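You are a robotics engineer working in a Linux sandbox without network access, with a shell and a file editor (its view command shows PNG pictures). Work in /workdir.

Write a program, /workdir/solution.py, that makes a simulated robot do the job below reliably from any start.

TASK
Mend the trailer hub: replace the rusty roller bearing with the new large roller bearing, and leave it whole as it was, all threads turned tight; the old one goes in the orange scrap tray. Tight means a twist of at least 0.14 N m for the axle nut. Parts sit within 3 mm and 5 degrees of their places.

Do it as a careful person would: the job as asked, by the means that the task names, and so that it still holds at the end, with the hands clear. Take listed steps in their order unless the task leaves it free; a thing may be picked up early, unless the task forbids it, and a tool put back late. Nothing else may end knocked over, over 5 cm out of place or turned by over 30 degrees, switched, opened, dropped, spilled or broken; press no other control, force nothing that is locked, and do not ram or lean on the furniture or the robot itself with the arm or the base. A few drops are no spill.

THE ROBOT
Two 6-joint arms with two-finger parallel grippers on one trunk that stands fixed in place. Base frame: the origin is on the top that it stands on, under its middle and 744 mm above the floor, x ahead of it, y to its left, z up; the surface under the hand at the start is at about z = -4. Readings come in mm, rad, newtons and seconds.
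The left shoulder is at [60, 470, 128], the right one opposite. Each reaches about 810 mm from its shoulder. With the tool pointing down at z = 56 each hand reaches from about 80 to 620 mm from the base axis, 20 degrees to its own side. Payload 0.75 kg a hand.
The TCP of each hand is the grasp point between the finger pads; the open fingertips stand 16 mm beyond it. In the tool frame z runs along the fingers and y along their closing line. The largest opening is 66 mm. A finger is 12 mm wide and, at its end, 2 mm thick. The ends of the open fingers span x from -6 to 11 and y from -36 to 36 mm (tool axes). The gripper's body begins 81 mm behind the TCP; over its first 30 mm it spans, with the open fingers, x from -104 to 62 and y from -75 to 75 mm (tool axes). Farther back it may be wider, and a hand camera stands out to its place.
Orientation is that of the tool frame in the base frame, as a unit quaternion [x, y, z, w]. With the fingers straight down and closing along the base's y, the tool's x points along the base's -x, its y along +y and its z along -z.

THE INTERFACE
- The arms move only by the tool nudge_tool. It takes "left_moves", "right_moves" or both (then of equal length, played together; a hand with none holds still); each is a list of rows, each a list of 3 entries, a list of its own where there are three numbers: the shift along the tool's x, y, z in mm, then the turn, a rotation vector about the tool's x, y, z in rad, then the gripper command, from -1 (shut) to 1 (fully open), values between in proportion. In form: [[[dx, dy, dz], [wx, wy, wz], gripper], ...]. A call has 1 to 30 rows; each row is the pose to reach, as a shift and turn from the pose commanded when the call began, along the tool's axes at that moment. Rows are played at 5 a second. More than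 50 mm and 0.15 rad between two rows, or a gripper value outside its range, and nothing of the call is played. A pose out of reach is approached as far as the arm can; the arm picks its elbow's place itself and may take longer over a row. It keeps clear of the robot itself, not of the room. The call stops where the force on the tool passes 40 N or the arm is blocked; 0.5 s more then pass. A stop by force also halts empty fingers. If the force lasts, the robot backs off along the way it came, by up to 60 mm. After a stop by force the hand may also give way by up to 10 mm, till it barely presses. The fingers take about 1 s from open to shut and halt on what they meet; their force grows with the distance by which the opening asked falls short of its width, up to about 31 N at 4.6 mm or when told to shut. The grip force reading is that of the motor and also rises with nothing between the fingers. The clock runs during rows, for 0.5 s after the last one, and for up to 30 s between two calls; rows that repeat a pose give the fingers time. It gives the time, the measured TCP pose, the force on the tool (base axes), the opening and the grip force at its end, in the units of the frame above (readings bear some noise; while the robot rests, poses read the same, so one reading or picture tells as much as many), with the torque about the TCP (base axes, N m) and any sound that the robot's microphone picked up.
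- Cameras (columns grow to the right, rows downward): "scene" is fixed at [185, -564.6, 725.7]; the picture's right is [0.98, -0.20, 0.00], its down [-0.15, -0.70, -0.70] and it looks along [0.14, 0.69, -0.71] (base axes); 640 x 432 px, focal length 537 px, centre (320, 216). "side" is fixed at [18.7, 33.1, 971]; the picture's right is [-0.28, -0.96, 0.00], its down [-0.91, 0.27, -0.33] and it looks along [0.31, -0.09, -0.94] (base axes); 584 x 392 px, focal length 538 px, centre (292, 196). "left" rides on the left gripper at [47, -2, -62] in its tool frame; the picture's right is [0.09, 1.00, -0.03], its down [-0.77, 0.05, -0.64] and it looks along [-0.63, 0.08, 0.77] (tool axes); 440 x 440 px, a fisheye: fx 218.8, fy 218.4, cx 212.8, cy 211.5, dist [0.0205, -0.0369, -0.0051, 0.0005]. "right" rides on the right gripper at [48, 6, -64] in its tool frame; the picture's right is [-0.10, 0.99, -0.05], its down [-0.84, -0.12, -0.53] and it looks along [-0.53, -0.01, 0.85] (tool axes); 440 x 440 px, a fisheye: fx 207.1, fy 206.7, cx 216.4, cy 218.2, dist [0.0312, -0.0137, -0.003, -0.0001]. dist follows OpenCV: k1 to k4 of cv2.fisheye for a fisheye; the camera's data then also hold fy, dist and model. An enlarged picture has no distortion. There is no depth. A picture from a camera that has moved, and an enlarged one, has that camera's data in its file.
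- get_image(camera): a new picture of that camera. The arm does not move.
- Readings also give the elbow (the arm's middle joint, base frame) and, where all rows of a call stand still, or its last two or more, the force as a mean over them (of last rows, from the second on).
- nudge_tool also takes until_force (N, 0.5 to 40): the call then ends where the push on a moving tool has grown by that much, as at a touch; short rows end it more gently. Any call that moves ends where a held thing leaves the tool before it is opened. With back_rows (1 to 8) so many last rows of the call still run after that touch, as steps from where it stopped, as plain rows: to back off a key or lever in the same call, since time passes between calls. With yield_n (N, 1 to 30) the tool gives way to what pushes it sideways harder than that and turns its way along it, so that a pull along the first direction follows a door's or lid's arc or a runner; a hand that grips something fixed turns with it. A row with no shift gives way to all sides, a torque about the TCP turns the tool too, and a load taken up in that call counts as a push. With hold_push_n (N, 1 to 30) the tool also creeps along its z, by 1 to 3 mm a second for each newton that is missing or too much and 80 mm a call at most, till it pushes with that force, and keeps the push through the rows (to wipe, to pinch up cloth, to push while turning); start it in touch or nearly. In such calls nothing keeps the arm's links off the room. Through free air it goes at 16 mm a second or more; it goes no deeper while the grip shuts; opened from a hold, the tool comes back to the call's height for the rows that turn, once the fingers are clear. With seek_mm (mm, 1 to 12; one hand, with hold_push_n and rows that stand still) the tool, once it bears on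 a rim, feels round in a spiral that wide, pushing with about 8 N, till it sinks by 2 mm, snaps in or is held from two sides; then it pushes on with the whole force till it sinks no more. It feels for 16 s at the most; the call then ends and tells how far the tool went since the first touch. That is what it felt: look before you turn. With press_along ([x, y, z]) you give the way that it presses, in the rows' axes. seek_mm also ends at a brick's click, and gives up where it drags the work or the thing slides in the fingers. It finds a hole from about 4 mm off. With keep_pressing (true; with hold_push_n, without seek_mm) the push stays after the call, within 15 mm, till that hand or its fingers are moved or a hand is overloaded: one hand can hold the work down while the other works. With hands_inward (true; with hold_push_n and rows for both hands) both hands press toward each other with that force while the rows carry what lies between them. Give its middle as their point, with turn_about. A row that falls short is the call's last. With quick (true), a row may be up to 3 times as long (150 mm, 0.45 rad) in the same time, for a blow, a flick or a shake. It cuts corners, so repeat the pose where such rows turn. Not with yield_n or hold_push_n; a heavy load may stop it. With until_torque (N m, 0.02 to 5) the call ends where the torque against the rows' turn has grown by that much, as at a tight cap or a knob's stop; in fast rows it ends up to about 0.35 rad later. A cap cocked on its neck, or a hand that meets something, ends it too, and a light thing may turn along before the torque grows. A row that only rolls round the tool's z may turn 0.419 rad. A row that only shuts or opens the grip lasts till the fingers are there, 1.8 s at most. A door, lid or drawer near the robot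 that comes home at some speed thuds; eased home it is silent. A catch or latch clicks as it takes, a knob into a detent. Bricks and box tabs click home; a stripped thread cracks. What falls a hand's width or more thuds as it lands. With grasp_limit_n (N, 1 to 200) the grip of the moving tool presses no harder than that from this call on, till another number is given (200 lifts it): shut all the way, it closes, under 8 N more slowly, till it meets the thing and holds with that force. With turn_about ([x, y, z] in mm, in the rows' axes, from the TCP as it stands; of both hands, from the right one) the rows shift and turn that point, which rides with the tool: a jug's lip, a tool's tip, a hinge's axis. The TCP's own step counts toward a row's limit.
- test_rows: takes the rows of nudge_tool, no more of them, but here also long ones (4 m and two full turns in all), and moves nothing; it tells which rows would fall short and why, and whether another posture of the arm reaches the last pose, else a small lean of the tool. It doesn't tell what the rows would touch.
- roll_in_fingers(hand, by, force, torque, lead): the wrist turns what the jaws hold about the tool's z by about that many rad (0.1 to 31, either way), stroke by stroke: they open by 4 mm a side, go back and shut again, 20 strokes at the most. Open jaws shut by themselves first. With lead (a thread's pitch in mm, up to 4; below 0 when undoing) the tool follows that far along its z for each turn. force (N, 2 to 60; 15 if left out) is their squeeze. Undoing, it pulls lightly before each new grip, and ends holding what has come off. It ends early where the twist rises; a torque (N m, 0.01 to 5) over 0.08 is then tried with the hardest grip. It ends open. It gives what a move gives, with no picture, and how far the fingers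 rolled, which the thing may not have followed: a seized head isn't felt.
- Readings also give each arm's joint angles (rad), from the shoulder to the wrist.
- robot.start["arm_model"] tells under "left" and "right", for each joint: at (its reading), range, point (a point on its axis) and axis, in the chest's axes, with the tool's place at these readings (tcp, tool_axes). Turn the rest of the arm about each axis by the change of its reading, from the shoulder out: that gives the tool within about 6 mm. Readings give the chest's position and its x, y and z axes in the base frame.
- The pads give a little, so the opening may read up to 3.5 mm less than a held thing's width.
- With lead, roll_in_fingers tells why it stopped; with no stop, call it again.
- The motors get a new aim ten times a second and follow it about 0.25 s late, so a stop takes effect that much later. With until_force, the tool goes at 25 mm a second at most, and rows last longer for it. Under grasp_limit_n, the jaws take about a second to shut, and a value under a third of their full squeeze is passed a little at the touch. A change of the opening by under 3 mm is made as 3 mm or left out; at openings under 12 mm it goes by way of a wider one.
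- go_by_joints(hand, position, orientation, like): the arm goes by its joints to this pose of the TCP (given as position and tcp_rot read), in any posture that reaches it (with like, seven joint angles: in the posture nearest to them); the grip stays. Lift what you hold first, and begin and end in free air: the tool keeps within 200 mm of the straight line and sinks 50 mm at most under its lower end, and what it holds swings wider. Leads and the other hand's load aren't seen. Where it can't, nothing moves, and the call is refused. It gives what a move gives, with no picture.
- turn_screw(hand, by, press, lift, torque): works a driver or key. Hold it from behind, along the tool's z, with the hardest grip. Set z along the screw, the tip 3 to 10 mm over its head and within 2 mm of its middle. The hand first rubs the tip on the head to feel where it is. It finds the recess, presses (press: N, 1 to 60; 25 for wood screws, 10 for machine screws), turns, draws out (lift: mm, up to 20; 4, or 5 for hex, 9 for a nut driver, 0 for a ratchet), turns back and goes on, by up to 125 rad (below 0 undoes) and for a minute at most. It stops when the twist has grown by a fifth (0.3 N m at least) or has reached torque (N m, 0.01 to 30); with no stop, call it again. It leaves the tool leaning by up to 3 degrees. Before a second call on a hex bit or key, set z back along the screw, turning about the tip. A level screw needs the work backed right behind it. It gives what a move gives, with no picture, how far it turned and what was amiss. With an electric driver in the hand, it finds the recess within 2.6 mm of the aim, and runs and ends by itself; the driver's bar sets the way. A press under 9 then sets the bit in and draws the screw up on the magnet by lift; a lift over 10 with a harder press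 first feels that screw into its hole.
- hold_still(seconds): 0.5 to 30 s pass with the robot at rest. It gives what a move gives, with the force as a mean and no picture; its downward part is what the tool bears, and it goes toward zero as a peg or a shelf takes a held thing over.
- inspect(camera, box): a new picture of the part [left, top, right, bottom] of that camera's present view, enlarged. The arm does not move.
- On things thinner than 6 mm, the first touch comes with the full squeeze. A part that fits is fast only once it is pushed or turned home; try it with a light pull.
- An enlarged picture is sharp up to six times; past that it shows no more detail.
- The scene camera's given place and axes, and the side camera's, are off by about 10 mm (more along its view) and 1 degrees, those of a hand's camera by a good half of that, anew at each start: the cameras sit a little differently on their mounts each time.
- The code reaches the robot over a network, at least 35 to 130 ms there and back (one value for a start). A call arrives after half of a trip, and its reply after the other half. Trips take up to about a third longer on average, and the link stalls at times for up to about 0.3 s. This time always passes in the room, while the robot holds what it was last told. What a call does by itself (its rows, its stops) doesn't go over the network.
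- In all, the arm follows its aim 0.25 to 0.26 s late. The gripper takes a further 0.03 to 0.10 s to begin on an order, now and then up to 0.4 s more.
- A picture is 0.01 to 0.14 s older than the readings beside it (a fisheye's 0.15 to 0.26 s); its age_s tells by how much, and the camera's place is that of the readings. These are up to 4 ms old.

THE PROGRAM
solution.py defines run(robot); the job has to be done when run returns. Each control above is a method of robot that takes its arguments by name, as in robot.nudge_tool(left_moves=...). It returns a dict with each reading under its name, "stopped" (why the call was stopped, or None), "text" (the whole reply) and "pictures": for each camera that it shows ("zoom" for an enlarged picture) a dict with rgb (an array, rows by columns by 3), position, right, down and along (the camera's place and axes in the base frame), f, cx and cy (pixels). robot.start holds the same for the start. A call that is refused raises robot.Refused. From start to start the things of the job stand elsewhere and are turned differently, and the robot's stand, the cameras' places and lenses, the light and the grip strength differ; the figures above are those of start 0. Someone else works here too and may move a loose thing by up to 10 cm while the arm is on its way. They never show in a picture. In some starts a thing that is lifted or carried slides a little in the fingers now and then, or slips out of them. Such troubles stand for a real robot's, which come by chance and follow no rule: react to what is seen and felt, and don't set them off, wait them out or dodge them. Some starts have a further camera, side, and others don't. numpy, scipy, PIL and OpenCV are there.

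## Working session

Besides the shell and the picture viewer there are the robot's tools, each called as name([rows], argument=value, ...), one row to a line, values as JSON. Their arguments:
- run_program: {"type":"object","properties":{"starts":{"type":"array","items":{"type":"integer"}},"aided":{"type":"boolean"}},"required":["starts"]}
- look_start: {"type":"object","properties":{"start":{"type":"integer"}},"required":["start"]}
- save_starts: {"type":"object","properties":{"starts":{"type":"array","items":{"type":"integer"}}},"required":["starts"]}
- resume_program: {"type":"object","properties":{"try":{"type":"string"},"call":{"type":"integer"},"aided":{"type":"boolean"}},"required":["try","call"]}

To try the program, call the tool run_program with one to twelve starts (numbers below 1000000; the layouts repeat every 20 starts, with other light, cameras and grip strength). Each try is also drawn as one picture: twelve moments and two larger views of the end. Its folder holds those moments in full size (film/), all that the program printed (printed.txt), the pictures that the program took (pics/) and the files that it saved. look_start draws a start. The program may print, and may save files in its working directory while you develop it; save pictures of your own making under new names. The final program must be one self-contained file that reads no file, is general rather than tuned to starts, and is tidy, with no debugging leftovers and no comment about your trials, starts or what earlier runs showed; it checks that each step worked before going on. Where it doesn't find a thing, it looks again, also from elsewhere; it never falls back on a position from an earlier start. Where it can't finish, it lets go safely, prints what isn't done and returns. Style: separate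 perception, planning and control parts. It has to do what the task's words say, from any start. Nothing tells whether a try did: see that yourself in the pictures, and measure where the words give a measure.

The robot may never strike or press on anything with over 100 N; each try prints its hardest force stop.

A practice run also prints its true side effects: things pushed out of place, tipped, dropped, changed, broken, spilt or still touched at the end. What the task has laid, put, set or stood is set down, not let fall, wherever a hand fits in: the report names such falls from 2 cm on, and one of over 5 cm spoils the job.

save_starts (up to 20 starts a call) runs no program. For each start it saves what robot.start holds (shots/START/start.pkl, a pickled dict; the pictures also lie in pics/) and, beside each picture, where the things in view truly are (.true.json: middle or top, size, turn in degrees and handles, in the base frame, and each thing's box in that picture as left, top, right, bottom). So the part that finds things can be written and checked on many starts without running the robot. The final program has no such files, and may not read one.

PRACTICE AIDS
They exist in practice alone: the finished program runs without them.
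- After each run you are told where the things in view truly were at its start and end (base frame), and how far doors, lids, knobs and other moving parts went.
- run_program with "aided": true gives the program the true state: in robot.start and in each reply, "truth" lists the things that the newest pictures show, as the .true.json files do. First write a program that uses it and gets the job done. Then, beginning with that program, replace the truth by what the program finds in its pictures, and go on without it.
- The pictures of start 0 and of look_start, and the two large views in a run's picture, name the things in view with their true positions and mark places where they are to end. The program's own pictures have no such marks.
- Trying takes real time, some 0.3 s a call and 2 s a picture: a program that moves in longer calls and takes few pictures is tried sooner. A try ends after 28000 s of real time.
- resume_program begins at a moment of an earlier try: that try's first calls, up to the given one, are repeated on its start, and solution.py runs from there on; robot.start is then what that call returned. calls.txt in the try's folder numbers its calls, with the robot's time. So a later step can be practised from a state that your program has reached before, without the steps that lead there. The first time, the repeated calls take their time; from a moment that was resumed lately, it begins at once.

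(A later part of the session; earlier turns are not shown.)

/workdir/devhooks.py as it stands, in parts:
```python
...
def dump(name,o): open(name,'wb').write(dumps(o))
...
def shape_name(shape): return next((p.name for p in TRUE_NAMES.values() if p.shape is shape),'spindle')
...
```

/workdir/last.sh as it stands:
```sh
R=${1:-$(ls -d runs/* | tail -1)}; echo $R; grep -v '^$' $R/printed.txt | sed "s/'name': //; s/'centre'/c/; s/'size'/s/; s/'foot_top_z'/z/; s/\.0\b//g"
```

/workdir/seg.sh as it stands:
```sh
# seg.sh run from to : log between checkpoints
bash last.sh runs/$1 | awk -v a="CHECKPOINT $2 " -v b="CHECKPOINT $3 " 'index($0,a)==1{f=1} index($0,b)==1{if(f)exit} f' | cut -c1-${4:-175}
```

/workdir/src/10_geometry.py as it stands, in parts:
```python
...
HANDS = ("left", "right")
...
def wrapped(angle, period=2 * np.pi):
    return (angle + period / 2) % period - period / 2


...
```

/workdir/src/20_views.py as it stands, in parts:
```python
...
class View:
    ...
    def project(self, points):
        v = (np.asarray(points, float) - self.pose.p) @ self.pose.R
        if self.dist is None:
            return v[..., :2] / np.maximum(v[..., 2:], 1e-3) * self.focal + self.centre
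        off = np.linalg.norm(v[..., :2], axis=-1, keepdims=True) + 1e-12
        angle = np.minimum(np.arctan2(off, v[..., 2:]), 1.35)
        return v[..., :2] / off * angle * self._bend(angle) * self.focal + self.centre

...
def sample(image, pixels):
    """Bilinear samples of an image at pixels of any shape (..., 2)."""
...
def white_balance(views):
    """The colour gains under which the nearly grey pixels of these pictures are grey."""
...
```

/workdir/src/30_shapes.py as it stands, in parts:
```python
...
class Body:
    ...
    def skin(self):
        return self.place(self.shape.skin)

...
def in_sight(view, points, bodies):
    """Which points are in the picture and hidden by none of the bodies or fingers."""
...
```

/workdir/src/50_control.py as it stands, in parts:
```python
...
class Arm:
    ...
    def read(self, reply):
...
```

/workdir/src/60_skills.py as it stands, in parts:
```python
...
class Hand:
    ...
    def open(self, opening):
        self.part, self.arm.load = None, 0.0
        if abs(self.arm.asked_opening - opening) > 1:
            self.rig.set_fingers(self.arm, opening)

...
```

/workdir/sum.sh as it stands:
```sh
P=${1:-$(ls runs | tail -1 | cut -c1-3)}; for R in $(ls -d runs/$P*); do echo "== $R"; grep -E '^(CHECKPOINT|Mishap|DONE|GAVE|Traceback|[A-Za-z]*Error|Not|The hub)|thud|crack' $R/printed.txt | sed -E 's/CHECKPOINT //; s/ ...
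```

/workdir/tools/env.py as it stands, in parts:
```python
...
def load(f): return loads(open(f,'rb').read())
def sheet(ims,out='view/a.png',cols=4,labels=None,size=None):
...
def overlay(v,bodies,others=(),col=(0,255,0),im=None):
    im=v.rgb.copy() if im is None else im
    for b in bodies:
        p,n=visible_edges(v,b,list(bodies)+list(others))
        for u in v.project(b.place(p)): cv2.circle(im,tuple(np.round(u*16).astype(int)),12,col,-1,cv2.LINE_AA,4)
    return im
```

run_program(starts=[20,25,26,27,41,43], aided=true)

```text
start 20: the program ran to its end; ended at 813 s after 516 calls; force stops 1, the hardest at 40 N; side effects: hb nut was turned back after it was tightened; picture: runs/056_start20/film.png
truly, at the start (base frame, mm): large roller bearing middle [280.0, -205.0, 4.0], turned 168.0 degrees; trailer hub middle [348.0, -7.0, 67.0], turned -84.0 degrees; dust cap middle [348.0, -7.0, 114.0], turned -84.0 degrees; scrap top [368.0, 259.0, 0.0], turned -74.0 degrees; orange scrap tray middle [368.0, 259.0, 10.0], turned -74.0 degrees; orange blade fuse middle [319.0, -362.0, 19.0], turned -135.0 degrees; green blade fuse middle [349.0, -392.0, 19.0], turned -135.0 degrees; green blade fuse middle [278.0, -404.0, 19.0], turned -135.0 degrees; trailer hub leaflet middle [585.0, 35.0, 127.0], turned -82.0 degrees; orange blade fuse middle [379.0, -421.0, 19.0], turned -135.0 degrees; yellow blade fuse middle [308.0, -434.0, 19.0], turned -135.0 degrees; fuse stand middle [343.0, -428.0, 5.0], turned -135.0 degrees; blue blade fuse middle [409.0, -451.0, 19.0], turned -135.0 degrees; red blade fuse middle [338.0, -463.0, 19.0], turned -135.0 degrees; yellow blade fuse middle [367.0, -493.0, 19.0], turned -135.0 degrees
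truly, at the end (base frame, mm): large roller bearing middle [280.0, -205.0, 4.0], turned 168.0 degrees; trailer hub middle [348.0, -7.0, 67.0], turned -84.0 degrees; small roller bearing middle [347.0, -7.0, 97.0], turned -82.0 degrees; axle washer middle [347.0, -8.0, 108.0], turned -48.0 degrees; axle nut middle [348.0, -7.0, 119.0], turned -46.0 degrees; dust cap middle [367.0, -158.0, 13.0], turned -96.0 degrees; scrap top [368.0, 259.0, 0.0], turned -74.0 degrees; green blade fuse middle [278.0, -404.0, 19.0], turned -135.0 degrees; orange blade fuse middle [319.0, -362.0, 19.0], turned -135.0 degrees; yellow blade fuse middle [308.0, -434.0, 19.0], turned -135.0 degrees; green blade fuse middle [349.0, -392.0, 19.0], turned -135.0 degrees; red blade fuse middle [338.0, -463.0, 19.0], turned -135.0 degrees; orange blade fuse middle [379.0, -421.0, 19.0], turned -135.0 degrees; fuse stand middle [343.0, -428.0, 5.0], turned -135.0 degrees; yellow blade fuse middle [367.0, -493.0, 19.0], turned -135.0 degrees; blue blade fuse middle [409.0, -451.0, 19.0], turned -135.0 degrees

start 25: the program ran to its end; ended at 1724 s after 1147 calls; force stops 0; side effects: none; picture: runs/056_start25/film.png
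truly, at the start (base frame, mm): large roller bearing middle [241.0, -108.0, 6.0], turned 22.0 degrees; trailer hub middle [341.0, -11.0, 69.0], turned -87.0 degrees; dust cap middle [341.0, -11.0, 116.0], turned -87.0 degrees; scrap top [327.0, 224.0, 2.0], turned -55.0 degrees; orange scrap tray middle [327.0, 224.0, 12.0], turned -55.0 degrees; trailer hub leaflet middle [576.0, 71.0, 121.0], turned -80.0 degrees; orange blade fuse middle [265.0, -361.0, 21.0], turned -132.0 degrees; green blade fuse middle [296.0, -389.0, 21.0], turned -132.0 degrees; green blade fuse middle [226.0, -405.0, 21.0], turned -132.0 degrees; orange blade fuse middle [327.0, -417.0, 21.0], turned -132.0 degrees; yellow blade fuse middle [257.0, -433.0, 21.0], turned -132.0 degrees; fuse stand middle [292.0, -425.0, 7.0], turned -132.0 degrees; blue blade fuse middle [358.0, -444.0, 21.0], turned -132.0 degrees; red blade fuse middle [288.0, -460.0, 21.0], turned -132.0 degrees
truly, at the end (base frame, mm): large roller bearing middle [341.0, -11.0, 45.0], turned 14.0 degrees; trailer hub middle [341.0, -11.0, 69.0], turned -89.0 degrees; dust cap middle [341.0, -11.0, 116.0], turned -81.0 degrees; rusty roller bearing middle [326.0, 225.0, 10.0], turned 12.0 degrees; scrap top [329.0, 224.0, 2.0], turned -54.0 degrees; orange blade fuse middle [265.0, -361.0, 21.0], turned -132.0 degrees; green blade fuse middle [226.0, -405.0, 21.0], turned -132.0 degrees; green blade fuse middle [296.0, -389.0, 21.0], turned -132.0 degrees; yellow blade fuse middle [257.0, -433.0, 21.0], turned -132.0 degrees; orange blade fuse middle [327.0, -417.0, 21.0], turned -132.0 degrees; red blade fuse middle [288.0, -460.0, 21.0], turned -132.0 degrees; fuse stand middle [292.0, -425.0, 7.0], turned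 -132.0 degrees; blue blade fuse middle [358.0, -444.0, 21.0], turned -132.0 degrees; yellow blade fuse middle [319.0, -488.0, 21.0], turned -132.0 degrees; orange scrap tray middle [329.0, 224.0, 12.0], turned -54.0 degrees

start 26: the program ran to its end; ended at 892 s after 565 calls; force stops 0; side effects: none; picture: runs/056_start26/film.png
truly, at the start (base frame, mm): large roller bearing middle [417.0, -128.0, 6.0], turned 87.0 degrees; trailer hub middle [369.0, 106.0, 65.0], turned -97.0 degrees; dust cap middle [369.0, 106.0, 109.0], turned -97.0 degrees; scrap top [349.0, 326.0, 1.0], turned -112.0 degrees; orange scrap tray middle [349.0, 326.0, 12.0], turned -112.0 degrees; yellow blade fuse middle [312.0, -367.0, 22.0], turned -93.0 degrees; red blade fuse middle [268.0, -365.0, 22.0], turned -93.0 degrees; yellow blade fuse middle [224.0, -363.0, 22.0], turned -93.0 degrees; green blade fuse middle [180.0, -361.0, 22.0], turned -93.0 degrees; blue blade fuse middle [315.0, -305.0, 22.0], turned -93.0 degrees; fuse block leaflet middle [503.0, -605.0, 127.0], turned -107.0 degrees; orange blade fuse middle [271.0, -303.0, 22.0], turned -93.0 degrees; fuse stand middle [248.0, -333.0, 8.0], turned -93.0 degrees; green blade fuse middle [227.0, -300.0, 22.0], turned -93.0 degrees; orange blade fuse middle [183.0, -298.0, 22.0], turned -93.0 degrees; trailer hub leaflet middle [622.0, 126.0, 127.0], turned -98.0 degrees
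truly, at the end (base frame, mm): large roller bearing middle [369.0, 106.0, 43.0], turned 125.0 degrees; trailer hub middle [162.0, 123.0, 24.0], turned -97.0 degrees; small roller bearing middle [162.0, 122.0, 51.0], turned -93.0 degrees; axle washer middle [157.0, 111.0, 62.0], turned -91.0 degrees; axle nut middle [267.0, 188.0, 3.0], turned -167.0 degrees; dust cap middle [175.0, -1.0, 14.0], turned -155.0 degrees; rusty roller bearing middle [348.0, 326.0, 9.0], turned -72.0 degrees; scrap top [349.0, 326.0, 1.0], turned -112.0 degrees; red blade fuse middle [268.0, -365.0, 22.0], turned -93.0 degrees; yellow blade fuse middle [224.0, -363.0, 22.0], turned -93.0 degrees; yellow blade fuse middle [312.0, -367.0, 22.0], turned -93.0 degrees; orange blade fuse middle [271.0, -303.0, 22.0], turned -93.0 degrees; green blade fuse middle [227.0, -300.0, 22.0], turned -93.0 degrees; green blade fuse middle [180.0, -361.0, 22.0], turned -93.0 degrees; blue blade fuse middle [315.0, -305.0, 22.0], turned -93.0 degrees; orange blade fuse middle [183.0, -298.0, 22.0], turned -93.0 degrees

start 27: the program ran to its end; ended at 1059 s after 644 calls; force stops 0; side effects: none; picture: runs/056_start27/film.png
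truly, at the start (base frame, mm): large roller bearing middle [245.0, -210.0, 5.0], turned 31.0 degrees; trailer hub middle [329.0, -68.0, 66.0], turned -88.0 degrees; dust cap middle [329.0, -68.0, 111.0], turned -88.0 degrees; scrap top [300.0, 138.0, 1.0], turned -68.0 degrees; orange scrap tray middle [300.0, 138.0, 12.0], turned -68.0 degrees; trailer hub leaflet middle [530.0, -129.0, 127.0], turned -89.0 degrees; blue blade fuse middle [350.0, -506.0, 21.0], turned -84.0 degrees; orange blade fuse middle [308.0, -510.0, 21.0], turned -84.0 degrees; green blade fuse middle [266.0, -515.0, 21.0], turned -84.0 degrees; orange blade fuse middle [224.0, -520.0, 21.0], turned -84.0 degrees
truly, at the end (base frame, mm): large roller bearing middle [329.0, -68.0, 43.0], turned 33.0 degrees; trailer hub middle [159.0, -45.0, 23.0], turned -159.0 degrees; small roller bearing middle [158.0, -47.0, 54.0], turned -167.0 degrees; axle washer middle [227.0, -11.0, -1.0], turned -70.0 degrees; axle nut middle [233.0, -136.0, 3.0], turned 56.0 degrees; dust cap middle [349.0, -215.0, 14.0], turned 18.0 degrees; rusty roller bearing middle [300.0, 136.0, 9.0], turned 43.0 degrees; scrap top [300.0, 138.0, 1.0], turned -68.0 degrees; green blade fuse middle [266.0, -515.0, 21.0], turned -84.0 degrees; orange blade fuse middle [308.0, -510.0, 21.0], turned -84.0 degrees; orange blade fuse middle [224.0, -520.0, 21.0], turned -84.0 degrees; blue blade fuse middle [350.0, -506.0, 21.0], turned -84.0 degrees; fuse stand middle [290.0, -542.0, 7.0], turned -84.0 degrees; yellow blade fuse middle [273.0, -574.0, 21.0], turned -84.0 degrees; red blade fuse middle [315.0, -570.0, 21.0], turned -84.0 degrees; green blade fuse middle [230.0, -579.0, 21.0], turned -84.0 degrees

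start 41: the program ran to its end; ended at 1381 s after 886 calls; force stops 0; side effects: none; picture: runs/056_start41/film.png
truly, at the start (base frame, mm): large roller bearing middle [334.0, -152.0, 4.0], turned 0.0 degrees; trailer hub middle [372.0, 106.0, 66.0], turned -97.0 degrees; dust cap middle [372.0, 106.0, 111.0], turned -97.0 degrees; scrap top [409.0, 323.0, 0.0], turned -84.0 degrees; orange blade fuse middle [199.0, -275.0, 21.0], turned -110.0 degrees; green blade fuse middle [241.0, -290.0, 21.0], turned -110.0 degrees; orange blade fuse middle [283.0, -305.0, 21.0], turned -110.0 degrees; blue blade fuse middle [325.0, -320.0, 21.0], turned -110.0 degrees; orange scrap tray middle [409.0, 323.0, 10.0], turned -84.0 degrees; fuse stand middle [251.0, -327.0, 6.0], turned -110.0 degrees; green blade fuse middle [178.0, -334.0, 21.0], turned -110.0 degrees; yellow blade fuse middle [220.0, -349.0, 21.0], turned -110.0 degrees; trailer hub leaflet middle [591.0, 67.0, 125.0], turned -96.0 degrees; red blade fuse middle [262.0, -364.0, 21.0], turned -110.0 degrees; yellow blade fuse middle [304.0, -379.0, 21.0], turned -110.0 degrees
truly, at the end (base frame, mm): large roller bearing middle [372.0, 106.0, 42.0], turned 37.0 degrees; trailer hub middle [372.0, 107.0, 66.0], turned -97.0 degrees; dust cap middle [372.0, 106.0, 111.0], turned -65.0 degrees; rusty roller bearing middle [411.0, 323.0, 8.0], turned -50.0 degrees; scrap top [409.0, 323.0, 0.0], turned -84.0 degrees; red blade fuse middle [262.0, -364.0, 21.0], turned -110.0 degrees; yellow blade fuse middle [220.0, -349.0, 21.0], turned -110.0 degrees; yellow blade fuse middle [304.0, -379.0, 21.0], turned -110.0 degrees; orange blade fuse middle [283.0, -305.0, 21.0],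 turned -110.0 degrees; green blade fuse middle [241.0, -290.0, 21.0], turned -110.0 degrees; green blade fuse middle [178.0, -334.0, 21.0], turned -110.0 degrees; blue blade fuse middle [325.0, -320.0, 21.0], turned -110.0 degrees; fuse stand middle [251.0, -327.0, 6.0], turned -110.0 degrees; orange blade fuse middle [199.0, -275.0, 21.0], turned -110.0 degrees; orange scrap tray middle [409.0, 323.0, 10.0], turned -84.0 degrees; fuse block leaflet middle [499.0, -601.0, 125.0], turned -106.0 degrees

start 43: the program ran to its end; ended at 2668 s after 1772 calls; force stops 0; side effects: none; picture: runs/056_start43/film.png
truly, at the start (base frame, mm): large roller bearing middle [226.0, -174.0, 7.0], turned -15.0 degrees; trailer hub middle [332.0, -76.0, 71.0], turned -94.0 degrees; dust cap middle [332.0, -76.0, 118.0], turned -94.0 degrees; scrap top [312.0, 167.0, 3.0], turned -109.0 degrees; trailer hub leaflet middle [511.0, -171.0, 124.0], turned -88.0 degrees; orange scrap tray middle [312.0, 167.0, 13.0], turned -109.0 degrees; orange blade fuse middle [295.0, -464.0, 24.0], turned -90.0 degrees; blue blade fuse middle [339.0, -465.0, 24.0], turned -90.0 degrees; green blade fuse middle [250.0, -464.0, 24.0], turned -90.0 degrees; orange blade fuse middle [206.0, -464.0, 24.0], turned -90.0 degrees; fuse stand middle [272.0, -496.0, 9.0], turned -90.0 degrees
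truly, at the end (base frame, mm): large roller bearing middle [226.0, -174.0, 7.0], turned -15.0 degrees; trailer hub middle [332.0, -76.0, 71.0], turned -94.0 degrees; dust cap middle [336.0, -69.0, 124.0], turned -83.0 degrees; scrap top [312.0, 167.0, 3.0], turned -109.0 degrees; green blade fuse middle [250.0, -464.0, 24.0], turned -90.0 degrees; orange blade fuse middle [206.0, -464.0, 24.0], turned -90.0 degrees; orange blade fuse middle [295.0, -464.0, 24.0], turned -90.0 degrees; blue blade fuse middle [339.0, -465.0, 24.0], turned -90.0 degrees; yellow blade fuse middle [250.0, -527.0, 24.0], turned -90.0 degrees; fuse stand middle [272.0, -496.0, 9.0], turned -90.0 degrees; green blade fuse middle [205.0, -527.0, 24.0], turned -90.0 degrees; red blade fuse middle [294.0, -527.0, 24.0], turned -90.0 degrees; yellow blade fuse middle [339.0, -527.0, 24.0], turned -90.0 degrees; orange scrap tray middle [312.0, 167.0, 13.0], turned -109.0 degrees; trailer hub leaflet middle [511.0, -171.0, 124.0], turned -88.0 degrees
```

```bash
cd /workdir && sed -i 's/s\/ bearing\/\/;/s\/ bearing\/\/; s\/Mishap: (the )?\/!\/; s\/ is not where it was.\/ gone\/; s\/ out of the fingers.\/\/;/' sum.sh; bash sum.sh
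```

```text
== runs/056_start20
69 find new;94 - cap;!INJECT 27;!cap slipped;119 find cap;127 - cap;159 - nut;!nut gone;169 find nut;!nut is not to be found.;397 find nut;!right hand was stopped: the force on the tool passed its limit at 40 N (the readings are ;471 find nut;!left hand was stopped: the arm was blocked (hand on the other arm); the commanded pose is;472 find nut;!nudge_tool was refused: row 1 steps farther than a row can; nothing moved.;511 find nut;!nudge_tool was refused: row 1 steps farther than a row can; nothing moved.;511 find nut;!nudge_tool was refused: row 1 steps farther than a row can; nothing moved.;511 find nut;!nudge_tool was refused: row 1 steps farther than a row can; nothing moved.;GAVE UP ['the new is not fitted', 'the hub is not fitted', 'the small bearing is not fitte;511 end;
== runs/056_start25
69 find new;75 - cap;!INJECT 31;!cap slipped;105 find cap;113 - cap;156 - nut;!INJECT 19;[248]thud;!nut slipped;250 find nut;275 - hub;!washer has shifted on the hub.;278 - washer;!INJECT 29;!washer slipped;293 find washer;300 - washer;329 - hub;!INJECT 27;!hub slipped;348 find hub;356 - hub;385 - rusty;!INJECT 17;!rusty slipped;415 find rusty;423 - rusty;!INJECT 24;!rusty slipped;476 find rusty;483 scrap rusty;!rusty slipped;504 find rusty;525 scrap rusty;554 + new;!INJECT 25;!new slipped;576 find new;584 + new;673 + hub;!INJECT 15;!hub slipped;692 find hub;701 + hub;783 + washer;!INJECT 21;!washer slipped;804 find washer;811 + washer;856 + nut;!INJECT 24;!nut slipped;873 find nut;880 + nut;1068 + cap;!INJECT 30;!cap slipped;1084 find cap;1091 + cap;1141 check_tray rusty;DONE;1146 end;
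== runs/056_start26
69 find new;77 - cap;!INJECT 26;!cap slipped;111 find cap;119 - cap;160 - nut;!INJECT 18;!nut slipped;254 find nut;261 - nut;296 - hub;!INJECT 27;!hub slipped;312 find hub;320 - hub;347 - rusty;!INJECT 21;!rusty slipped;365 find rusty;373 - rusty;405 + new;!INJECT 31;!new slipped;421 find new;428 + new;502 + hub;!INJECT 21;!hub slipped;517 find hub;524 + hub;!washer gone;527 find washer;543 + hub;!small gone;546 find small;564 - small;!left hand cannot get at the small.;564 - small;!left hand cannot get at the small.;564 - small;!left hand cannot get at the small.;564 - small;!left hand cannot get at the small.;564 - small;!left hand cannot get at the small.;564 - small;!left hand cannot get at the small.;564 - small;!left hand cannot get at the small.;GAVE UP ['the hub is not fitted', 'the small is not fitted', 'the washer is not fitted', ';564 end;
== runs/056_start27
69 find new;75 - cap;!INJECT 24;!cap slipped;113 find cap;121 - cap;167 - nut;!INJECT 28;!nut slipped;261 find nut;268 - nut;306 - hub;!INJECT 19;!hub slipped;323 find hub;331 - hub;362 - rusty;!INJECT 26;!rusty slipped;383 find rusty;390 - rusty;!INJECT 27;!rusty slipped;450 find rusty;458 scrap rusty;497 + new;!INJECT 27;!new slipped;518 find new;525 + new;563 + hub;!INJECT 31;!hub slipped;588 find hub;596 + hub;!washer gone;601 find washer;615 + hub;!small gone;618 find small;642 - small;!right hand cannot get at the small.;642 - small;!right hand cannot get at the small.;642 - small;!right hand cannot get at the small.;642 - small;!right hand cannot get at the small.;642 - small;!right hand cannot get at the small.;642 - small;!right hand cannot get at the small.;642 - small;!right hand cannot get at the small.;GAVE UP ['the hub is not fitted', 'the small is not fitted', 'the washer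 is not fitted', ';642 end;
== runs/056_start41
69 find new;77 - cap;!INJECT 31;!cap slipped;105 find cap;112 - cap;153 - nut;!INJECT 17;!nut slipped;218 find nut;225 - nut;260 - hub;!INJECT 18;!hub slipped;277 find hub;285 - hub;313 - rusty;!INJECT 17;!rusty slipped;336 find rusty;344 - rusty;383 + new;!INJECT 29;!new slipped;402 find new;409 + new;488 + hub;!INJECT 25;!hub slipped;514 find hub;521 + hub;571 + nut;!INJECT 25;!nut slipped;585 find nut;593 + nut;811 + cap;!INJECT 21;!cap slipped;834 find cap;841 + cap;881 check_tray rusty;DONE;885 end;
== runs/056_start43
69 find new;75 - cap;!INJECT 18;!cap slipped;115 find cap;!cap is not to be found.;349 find cap;!cap is not to be found.;586 find cap;!cap is not to be found.;820 find cap;!cap is not to be found.;1054 find cap;!cap is not to be found.;1304 find cap;!cap is not to be found.;1538 find cap;!cap is not to be found.;GAVE UP ['the new is not fitted', 'the hub is not fitted', 'the small bearing is not fitte;1771 end;
```

```bash
cd /workdir && bash seg.sh 056_start20 159 397 | grep -v lag | head -24; cat tools/fits.py; cat tools/pics.py
```

```text
CHECKPOINT 159 take_off axle nut
  [160] 237 r nu5 tip=[ 367.2 -159.3  131.4] ax=[7.6 5.9] y=-0.00 F=[ 0  0 -4] Tz=-0.01 w=65.9 
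  [161] 241 r nu15 tip=[318.5  -6.3 138.9] ax=[ 0. -0.] y=-1.05 F=[-5 -9 -3] Tz=-0.03 w=65.9 
   TRUTH nut [348,-7] z[112,124] y159 t0
  [164] 245 r nu10 tip=[332.8 -31.8 138.1] ax=[-0.1  0. ] y=-0.01 F=[ 6 10  2] Tz=-0.01 w=65.9 
  [167] 248 r nu10 tip=[361.9 -33.2 139.5] ax=[ 0.1 -0. ] y=1.04 F=[-4 -6 -2] Tz=0 w=65.9 
   SEE#18 axle nut c=[348.5  -5.8] z=110.6 h=39 t=0.5 d=[-0.   0.2  2.1] sup=0.94 paint=0.20 UNSURE 1.5s
Mishap: the axle nut is not where it was.
CHECKPOINT 169 find axle nut
  [170] 253 r nu5 tip=[350.6 -36.7 148.8] ax=[-0.1  0. ] y=0.63 F=[5 8 1] Tz=0.04 w=65.9 
  [173] 257 r nu11 tip=[318.6 -19.1 148.6] ax=[-0.1 -0.2] y=-0.63 F=[5 8 2] Tz=-0.01 w=65.9 
   SEE#19 axle nut c=[348.5  -5.9] z=110.7 h=39 t=0.4 d=[-0.   0.   2.2] sup=0.90 paint=0.13 UNSURE 1.1s
  [176] 260 r nu1 tip=[319.5 -19.  160.2] ax=[0.1 0.2] y=-0.63 F=[-5 -8 -3] Tz=-0.03 w=65.9 
  [179] 264 r nu11 tip=[350.1 -39.2 156.4] ax=[-0.4 -0.5] y=0.63 F=[ 2  4 -1] Tz=0.01 w=65.9 
   SEE#20 axle nut c=[348.5  -5.8] z=110.6 h=39 t=0.5 d=[-0.   0.2 -7.9] sup=0.90 paint=0.13 UNSURE 1.1s
  [182] 267 r nu3 tip=[350.6 -62.  149.3] ax=[-0.2 -0.2] y=0.66 F=[5 8 2] Tz=0 w=65.9 
  [185] 272 r nu11 tip=[297.6 -29.5 149.7] ax=[0.1 0.3] y=-0.65 F=[ 1  0 -2] Tz=0 w=65.9 
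  [188] 275 r nu6 tip=[271.1 -74.1  80.4] ax=[0.1 0.1] y=-0.65 F=[3 7 0] Tz=0.01 w=65.9 
  [191] 279 r nu11 tip=[ 309.5 -100.6   77.5] ax=[-0.4 -0.6] y=0.65 F=[-2 -3  0] Tz=-0.05 w=65.9 
   SEE#21 axle nut c=[308.4 -56.7] z=-6.5 h=66 t=1.7 d=[-0.1  1.3  0.2] sup=0.39 paint=0.00 UNSURE 1.1s
  [194] 286 r nu23 tip=[ 250.3 -370.   236.5] ax=[0.5 0.2] y=-0.08 F=[ 1  0 -4] Tz=0.01 w=65.9 
  [195] 293 l nu30 tip=[422.7  54.7  84. ] ax=[-0.2  0.1] y=0.63 F=[-7  8 -2] Tz=0.01 w=66 
  [196] 294 l nu2 tip=[428.   44.3  78.5] ax=[-0.1  0.1] y=0.63 F=[-7  9 -1] Tz=-0.01 w=66 
  [199] 296 l nu3 tip=[428.2  44.1 106.1] ax=[-0.1  0. ] y=0.64 F=[-8  8 -3] Tz=-0.03 w=66 
# fits.py [run] sel cols size : overlays of fits
exec(open('tools/env.py').read())
a=sys.argv[1:]
R=a.pop(0) if a and a[0].startswith('runs') else sorted(glob.glob('runs/*'))[-1]
V=load(R+'/views.pkl');F=load(R+'/fits.pkl');print(len(F))
sel=eval('np.r_['+a[0]+']') if a and a[0]!='all' else range(len(F))
ims=[];L=[]
for k in sel:
    if k<len(F):
        for j in F[k][0]: ims.append(overlay(V[j],F[k][1]));L.append(f'#{k} v{j} {F[k][2]:.2f}')
sheet(ims,cols=int(a[1]) if len(a)>1 else 4,size=int(a[2]) if len(a)>2 else 340,labels=L)
import sys;sys.path.insert(0,'tools')
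from env import *
R=sys.argv[1];fs=[f for n in sys.argv[2].split(',') for f in glob.glob(f'runs/{R}/pics/{int(n):03d}_*.png')]
sheet([cv2.imread(f)[...,::-1] for f in fs],cols=int(sys.argv[3]),labels=[os.path.basename(f) for f in fs],size=int(sys.argv[4]))
```

```bash
cd /workdir && cat > /tmp/t3.py <<'EOF'
exec(open('tools/env.py').read())
R='runs/056_start20'
V=load(R+'/views.pkl');F=load(R+'/fits.pkl')
ims=[]
for j in F[18][0]:
    v=V[j];b=F[18][1][0];ims.append(v.rgb)
    p=b.skin[b.shape.painted];p=p[in_sight(v,p,[b])]
    hsv=cv2.cvtColor((v.rgb*v.gains/255).astype(np.float32),cv2.COLOR_RGB2HSV)
    print(v.gains*100,np.percentile(sample(hsv,v.project(p))*[1,100,100],[10,30,50,70,90],axis=0).T.tolist().__repr__()[:0],np.percentile(sample(hsv,v.project(p))*[1,100,100],[10,50,90],axis=0).T.ravel(), np.median(sample(v.rgb,v.project(p)),0))
R='runs/056_start43'
V=load(R+'/views.pkl');F=load(R+'/fits.pkl')
k=[i for i,f in enumerate(F) if V[f[0][0]].n>115][0]
for j in F[k][0]: ims.append(overlay(V[j],F[k][1]))
sheet(ims,cols=5,size=300)
EOF
python3 /tmp/t3.py; bash seg.sh 056_start43 115 349 | grep -E "SEE|TRUTH" | head -5; grep -h "SEE#" runs/05[3-6]*/printed.txt runs/04[7-9]*/printed.txt | sed -E 's/.*SEE#[0-9]+ ([a-z ]+) c=.*sup=([0-9.]+) paint=([-0-9.]+).*/\1,\2,\3/' | python3 -c "
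import sys,collections,numpy as np
d=collections.defaultdict(list)
for l in sys.stdin:
    n,s,p=l.strip().split(',');d[n].append((float(s),float(p)))
for n,a in d.items():
    a=np.array(a);print(n);H=np.histogram2d(a[:,1],a[:,0],[[-9,.05,.15,.25,.4,2],[0,.3,.42,.5,.6,.7,.8,1.01]])[0].astype(int);print(H)
"
```

```text
[102.9  96.3 101. ]  [ 31.5  33.1  37.8  39.   54.8  67.8  39.3  60.2 102.9] [149. 120.  70.]
[102.9  96.3 101. ]  [31.4 32.7 37.8 51.8 59.4 65.1 31.  67.2 89.3] [167. 126.  66.]
[102.9  96.3 101. ]  [30.2 32.8 35.4 50.8 61.7 65.  38.9 65.3 69.9] [162. 123.  58.]
   TRUTH small [332,-76] z[92,110] y-94 t0 | cap [336,-69] z[95,152] y-83 t20
   SEE#9 dust cap c=[342.4 -71.9] z=102.9 h=0 t=3.3 d=[3.3 5.7 6.3] sup=0.33 paint=0.90 UNSURE 0.5s
   SEE#10 dust cap c=[343.1 -71.2] z=102.5 h=-1 t=2.4 d=[ 4.   6.4 -4.5] sup=0.34 paint=0.91 UNSURE 0.4s
   SEE#11 dust cap c=[341.1 -84.9] z=116.8 h=0 t=0.9 d=[  2.   -7.3 -12.8] sup=0.22 paint=0.66 UNSURE 0.5s
   SEE#12 dust cap c=[448.3  -4.9] z=-9.7 h=0 t=0.6 d=[13.3  0.7 -5.4] sup=0.12 paint=0.00 UNSURE 0.3s
dust cap
[[ 50   2   0   0   0   0   0]
 [  4   0   0   0   0   0   0]
 [ 40   0   0   0   0   0   0]
 [ 53  17   0   0   0   0   0]
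 [  7  14   4  11  22  48 211]]
new bearing
[[  1   0   0   0   0   0   0]
 [  2   0   0   0   0   0   0]
 [  0   0   0   0   0   0   2]
 [  0   0   0   0   0   0   2]
 [  0   0   0   0   0   0 145]]
axle nut
[[ 19   6   2   3   0   0   0]
 [  2   0   0   0   0   0   5]
 [  0   0   0   0   0   0   2]
 [  0   0   0   0   0   0   4]
 [  0   1   0   0   0   3 453]]
hub
[[ 0  0  0  0  0  0  0]
 [ 0  0  0  0  0  0  0]
 [ 0  0  0  0  0  0  0]
 [ 0  0  0  0  0  0  0]
 [16  1  0  2 53 94 38]]
rusty bearing
[[  0   0   0   0   0   0   0]
 [  0   0   0   0   0   0   0]
 [  0   0   0   0   0   0   0]
 [  0   0   0   0   0   0   0]
 [  1   0   1   4   1   6 168]]
washer
[[ 1  0  0  0  0  0  0]
 [ 0  0  0  0  0  0  0]
 [ 0  0  0  0  0  0  0]
 [ 0  0  0  0  0  0  0]
 [ 0  1  0  0  3 14 60]]
small bearing
[[0 0 0 0 0 0 0]
 [0 0 0 0 0 0 0]
 [0 0 0 0 0 0 0]
 [0 1 0 0 0 0 0]
 [0 3 2 3 5 2 0]]
```

View /workdir/view/a.png

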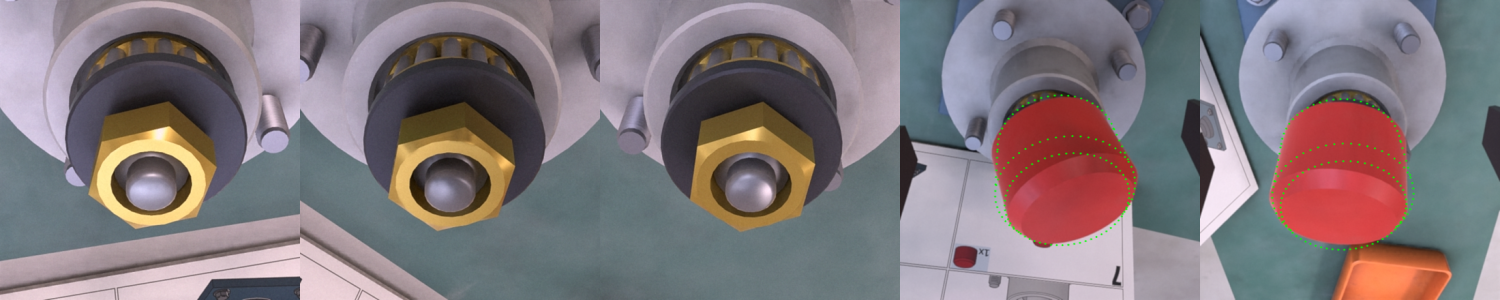

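```bash
cd /workdir && cat > /tmp/t4.py <<'EOF'
exec(open('tools/env.py').read())
from multiprocessing import Pool
def one(R):
    try: V=load(R+'/views.pkl');F=load(R+'/fits.pkl')
    except Exception: return
    if len(V)<30 or V[0].n>10: return
    out={}
    for h in HANDS:
        px=np.vstack([v.rgb[::4,::4].reshape(-1,3) for v in V[:24] if v.name==h])
        cols=collections.defaultdict(list)
        for ks,bs,sup in F:
            if len(bs)==1 and sup>0.7 and bs[0].shape.paint!='steel':
                for k in ks:
                    v=V[k];b=bs[0]
                    if v.name!=h: continue
                    p=b.skin[b.shape.painted];p=p[in_sight(v,p,[b])]
                    if len(p): cols[shape_name(b.shape)].append(sample(cv2.GaussianBlur(v.rgb,(0,0),1.0),v.project(p)))
        out[h]=(px,{k:np.vstack(c) for k,c in cols.items()},[v.rgb for v in V[:24] if v.name==h][0])
    return R[5:],out
Rs={}
for R in sorted(glob.glob('runs/0[2-9]*')):
    if os.path.exists(R+'/views.pkl'):
        s=R.split('start')[1]
        if s not in Rs or os.path.getsize(R+'/views.pkl')>os.path.getsize(Rs[s]+'/views.pkl'): Rs[s]=R
D=dict(x for x in Pool(6).map(one,list(Rs.values())) if x)
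pickle.dump(D,open('/tmp/cols.pkl','wb'));print(list(D))
ims=[];L=[]
for R in list(D)[-8:]:
    for h in HANDS:
        px=D[R][h][0].astype(float);px=px[(px.min(1)>70)&(px.max(1)<245)];t=np.log(px)
        a=t[:,0]-t[:,2];b=t[:,1]-(t[:,0]+t[:,2])/2
        im=np.zeros((180,180,3),np.uint8);H=[np.histogram2d(-b,a,180,[[-.45,.45]]*2,weights=w)[0] for w in (px.mean(1)>170,(px.mean(1)<=170)&(px.mean(1)>120),px.mean(1)<=120)]
        im=np.clip(np.dstack(H)**.5*22,0,255).astype(np.uint8);im[90,::3]=255;im[::3,90]=255;ims.append(im);L.append(R[-2:]+h[0])
sheet(ims,cols=8,labels=L)
EOF
python3 /tmp/t4.py
```

```text
['054_start5', '047_start1', '047_start3', '054_start0', '054_start2', '047_start4', '054_start6', '054_start7', '054_start9', '055_start21', '055_start22', '055_start23', '055_start24', '055_start28', '055_start29', '056_start20', '056_start25', '056_start26', '056_start27', '056_start41', '056_start43']
```

View /workdir/view/a.png

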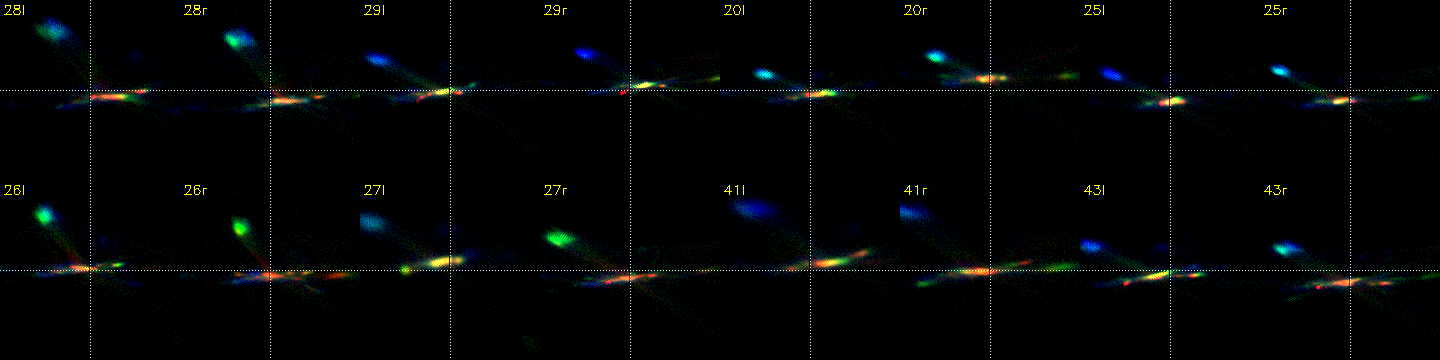

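```bash
cd /workdir && cat > /tmp/t5.py <<'EOF'
exec(open('tools/env.py').read())
D=pickle.load(open('/tmp/cols.pkl','rb'))
class V_:pass
for R,o in D.items():
    for h,(px,cols,_) in o.items():
        if not cols: continue
        v=V_();v.rgb=np.repeat(np.repeat(px[:,None],4,0),4,1);g=white_balance([v]);s=''
        for k in ('axle nut','new bearing','rusty bearing','dust cap'):
            if k in cols:
                r=[np.median(wrapped(cv2.cvtColor((cols[k][None]*gg/255).astype(np.float32),cv2.COLOR_RGB2HSV)[0],360),0) for gg in (1,g)]
                s+=f" {k[:5]} {r[0][0]:3.0f}/{r[1][0]:3.0f} s{r[0][1]:.2f}"
            else: s+=' '*20
        print(R[-2:],h[0],np.round(g*100).astype(int),s)
V=load('runs/056_start20/views.pkl')
vs=[v for v in V if v.name=='right'];sel=vs[9:14]+vs[18:20]+vs[30:42:2]+[v for v in vs[30:] if v.dist is not None][:3]
sheet([v.rgb for v in sel],cols=8,size=190,labels=[v.n for v in sel])
EOF
python3 /tmp/t5.py
```

```text
t5 l [104  97  99]                                          rusty  22/ 18 s0.51                    
t5 r [108  97  96]  axle   55/ 43 s0.45 new b  60/ 47 s0.35 rusty  23/ 19 s0.39 dust   -6/ -4 s0.49
t1 l [ 98  99 102]  axle   51/ 52 s0.41 new b  57/ 59 s0.29 rusty  19/ 18 s0.43 dust   -6/ -8 s0.51
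t1 r [103  99  98]                      new b  56/ 51 s0.35                                        
t3 l [102 102  96]                                          rusty  21/ 24 s0.44                    
t3 r [ 97 101 102]  axle   48/ 53 s0.40 new b  53/ 58 s0.40 rusty  20/ 22 s0.41 dust   -2/ -3 s0.55
t0 l [ 94  98 109]                                          rusty  18/ 16 s0.62                    
t0 r [ 99  97 104]  axle   39/ 37 s0.58 new b  42/ 39 s0.50 rusty  18/ 15 s0.58 dust   -1/ -4 s0.61
t2 l [101 101  98]                                          rusty  18/ 20 s0.41                    
t2 r [103  96 101]  axle   48/ 40 s0.45 new b  55/ 44 s0.36 rusty  20/ 13 s0.41 dust    2/ -1 s0.52
t4 l [ 97  99 104]  axle   43/ 44 s0.51 new b  49/ 50 s0.33 rusty  22/ 21 s0.53 dust   -4/ -7 s0.53
t4 r [ 99  99 102]                      new b  50/ 50 s0.45                                        
t6 l [103  98  99]  axle   54/ 48 s0.41 new b  62/ 52 s0.27 rusty  25/ 22 s0.45 dust   -2/ -1 s0.50
t6 r [103 100  97]                      new b  54/ 51 s0.39                                        
t7 l [100 102  98]                                          rusty  20/ 22 s0.52                    
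t7 r [100 103  97]  axle   44/ 47 s0.53 new b  46/ 51 s0.44 rusty  19/ 23 s0.48 dust   -1/  1 s0.59
t9 l [ 96 102 103]  axle   49/ 56 s0.54                     rusty  26/ 28 s0.56 dust    1/  1 s0.54
t9 r [103 100  97]                      new b  66/ 61 s0.48                                        
21 l [103 102  95]  axle   54/ 54 s0.47 new b  60/ 58 s0.30 rusty  18/ 21 s0.42 dust   -6/ -2 s0.52
21 r [ 99 101 101]                      new b  57/ 61 s0.37                                        
22 l [102 101  97]                                          rusty  24/ 25 s0.50                    
22 r [ 99 102  99]  axle   48/ 51 s0.52 new b  56/ 60 s0.36 rusty  23/ 25 s0.48 dust    0/  1 s0.58
23 l [ 99  98 103]                                          rusty  14/ 12 s0.54                    
23 r [100 101  99]  axle   38/ 39 s0.50 new b  41/ 42 s0.42 rusty  12/ 13 s0.46 dust    0/  1 s0.62
24 l [102  98 101]  axle   52/ 47 s0.46 new b  53/ 47 s0.38 rusty  22/ 18 s0.50 dust    1/ -0 s0.55
24 r [ 99  97 104]                      new b  53/ 50 s0.43                                        
28 l [ 94 102 105]                                          rusty  14/ 16 s0.54                    
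28 r [ 95 104 102]  axle   41/ 48 s0.56 new b  39/ 49 s0.41 rusty  12/ 16 s0.47 dust   -3/ -2 s0.65
29 l [102 101  98]  axle   52/ 52 s0.43 new b  55/ 54 s0.33 rusty  20/ 21 s0.47 dust   -4/ -2 s0.53
29 r [ 98  99 104]                      new b  54/ 55 s0.44                                        
20 r [103  96 101]  axle   38/ 33 s0.58 new b  40/ 33 s0.40                     dust   -6/ -7 s0.61
25 l [ 98 104  98]                                          rusty  15/ 19 s0.54                    
25 r [101 104  96]  axle   39/ 42 s0.55 new b  41/ 45 s0.46 rusty  11/ 16 s0.47 dust   -5/ -2 s0.67
26 l [102  99  98]  axle   48/ 45 s0.44 new b  54/ 49 s0.31 rusty  18/ 18 s0.46 dust   -5/ -4 s0.55
26 r [ 99 102  99]                      new b  56/ 61 s0.39                                        
27 l [103  97  99]                                          rusty  23/ 19 s0.44                    
27 r [100 103  98]  axle   50/ 54 s0.43 new b  55/ 61 s0.34 rusty  20/ 25 s0.42 dust   -2/  1 s0.55
41 l [ 97  98 106]  axle   42/ 42 s0.57 new b  47/ 46 s0.48 rusty  19/ 16 s0.55 dust    5/  2 s0.59
41 r [102 101  97]                      new b  54/ 52 s0.42                                        
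43 r [100 104  96]                      new b  46/ 53 s0.36                     dust   -4/ -0 s0.62
```

View /workdir/view/a.png

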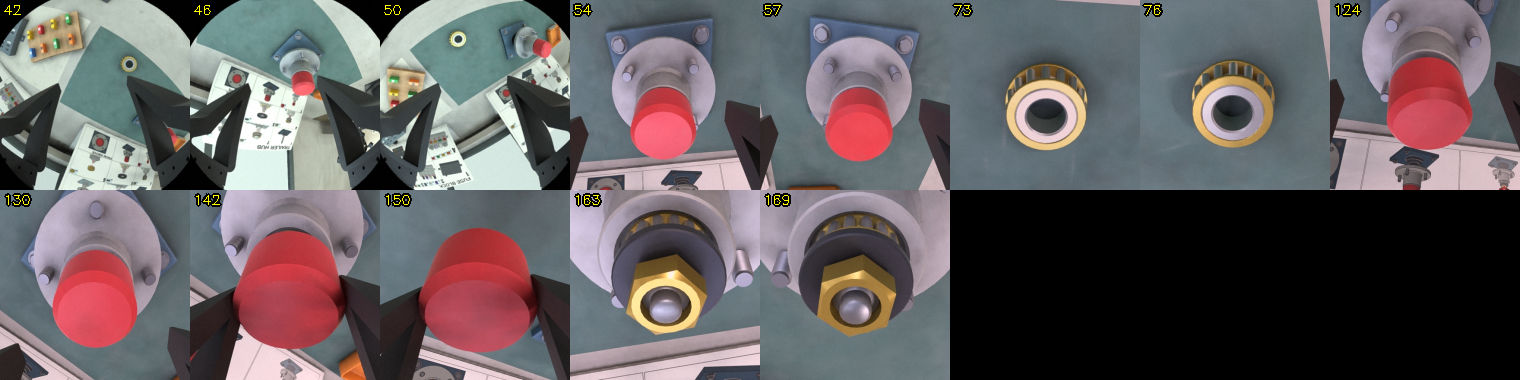

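```bash
cd /workdir && cat > /tmp/t6.py <<'EOF'
exec(open('tools/env.py').read())
from multiprocessing import Pool
D=pickle.load(open('/tmp/cols.pkl','rb'))
def one(R):
    V=load('runs/'+R+'/views.pkl');g=white_balance(V[26:30]);s=''
    for k in ('axle nut','new bearing','rusty bearing','dust cap'):
        c=[D[R][h][1][k] for h in HANDS if k in D[R][h][1]]
        if c:
            hsv=wrapped(cv2.cvtColor((np.vstack(c)[None]*g/255).astype(np.float32),cv2.COLOR_RGB2HSV)[0],360);hsv=hsv[hsv[:,1]>0.2]
            r=np.percentile(hsv[:,0],[15,50,70]);s+=f" {k[:5]} {r[0]:3.0f} {r[1]:3.0f} {r[2]:3.0f} s{np.median(hsv[:,1]):.2f}"
        else: s+=' '*24
    return f"{R[-2:]} {np.round(g*100).astype(int)} {s}"
print('\n'.join(Pool(6).map(one,list(D))))
EOF
python3 /tmp/t6.py
```

```text
t5 [109  96  95]  axle   39  42  43 s0.52 new b  41  45  48 s0.42 rusty  16  18  19 s0.52 dust   -6  -4  -3 s0.56
t1 [106 101  93]  axle   44  47  49 s0.48 new b  47  50  52 s0.41 rusty  19  21  22 s0.51 dust   -4  -0   2 s0.54
t3 [106 100  94]  axle   42  44  45 s0.47 new b  45  47  50 s0.48 rusty  19  21  22 s0.50 dust    0   1   2 s0.58
t0 [ 95 103 102]  axle   44  46  48 s0.55 new b  44  50  52 s0.47 rusty  19  21  22 s0.57 dust   -4  -1   1 s0.58
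t2 [106  99  95]  axle   40  42  43 s0.51 new b  43  47  48 s0.43 rusty  16  18  19 s0.47 dust    1   4   5 s0.57
t4 [ 99 101 100]  axle   41  44  46 s0.50 new b  46  51  54 s0.44 rusty  20  23  24 s0.53 dust   -8  -4  -1 s0.53
t6 [107 100  93]  axle   44  46  48 s0.49 new b  44  47  50 s0.45 rusty  22  24  24 s0.53 dust   -1   2   4 s0.55
t7 [101 103  97]  axle   45  46  48 s0.55 new b  47  50  54 s0.47 rusty  21  23  24 s0.53 dust   -1   1   2 s0.59
t9 [101  95 104]  axle   40  43  45 s0.52 new b  47  58  61 s0.46 rusty  19  20  21 s0.55 dust   -7  -3  -1 s0.56
21 [108  98  94]  axle   42  45  46 s0.54 new b  40  44  46 s0.42 rusty  14  16  17 s0.50 dust   -7  -3  -0 s0.57
22 [103 101  96]  axle   44  47  49 s0.56 new b  47  53  57 s0.43 rusty  23  25  25 s0.53 dust   -0   3   4 s0.60
23 [100 104  96]  axle   41  43  45 s0.52 new b  43  47  53 s0.45 rusty  16  18  19 s0.54 dust   -0   3   4 s0.63
24 [103 100  97]  axle   47  49  51 s0.49 new b  46  50  52 s0.45 rusty  19  22  22 s0.54 dust   -2   3   5 s0.58
28 [ 99 105  96]  axle   45  47  48 s0.57 new b  43  48  54 s0.44 rusty  17  19  20 s0.53 dust   -3   0   2 s0.64
29 [105 100  95]  axle   45  48  50 s0.49 new b  45  49  51 s0.47 rusty  17  20  21 s0.53 dust   -3  -0   2 s0.56
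20 [ 97 106  98]  axle   43  45  46 s0.57 new b  45  51  58 s0.39                         dust   -5  -3  -1 s0.58
25 [102 105  94]  axle   41  43  44 s0.58 new b  43  46  51 s0.51 rusty  17  19  20 s0.55 dust   -2  -1  -0 s0.66
26 [104 101  96]  axle   43  46  48 s0.49 new b  45  51  55 s0.42 rusty  17  20  21 s0.52 dust   -6  -2   0 s0.56
27 [104 102  94]  axle   46  49  51 s0.49 new b  48  52  57 s0.42 rusty  22  24  25 s0.50 dust   -1   2   3 s0.57
41 [ 98 100 103]  axle   39  43  46 s0.55 new b  46  52  58 s0.42 rusty  16  18  19 s0.54 dust    1   5   8 s0.57
43 [102 104  94]                          new b  44  50  56 s0.42                         dust   -2   0   1 s0.62
```

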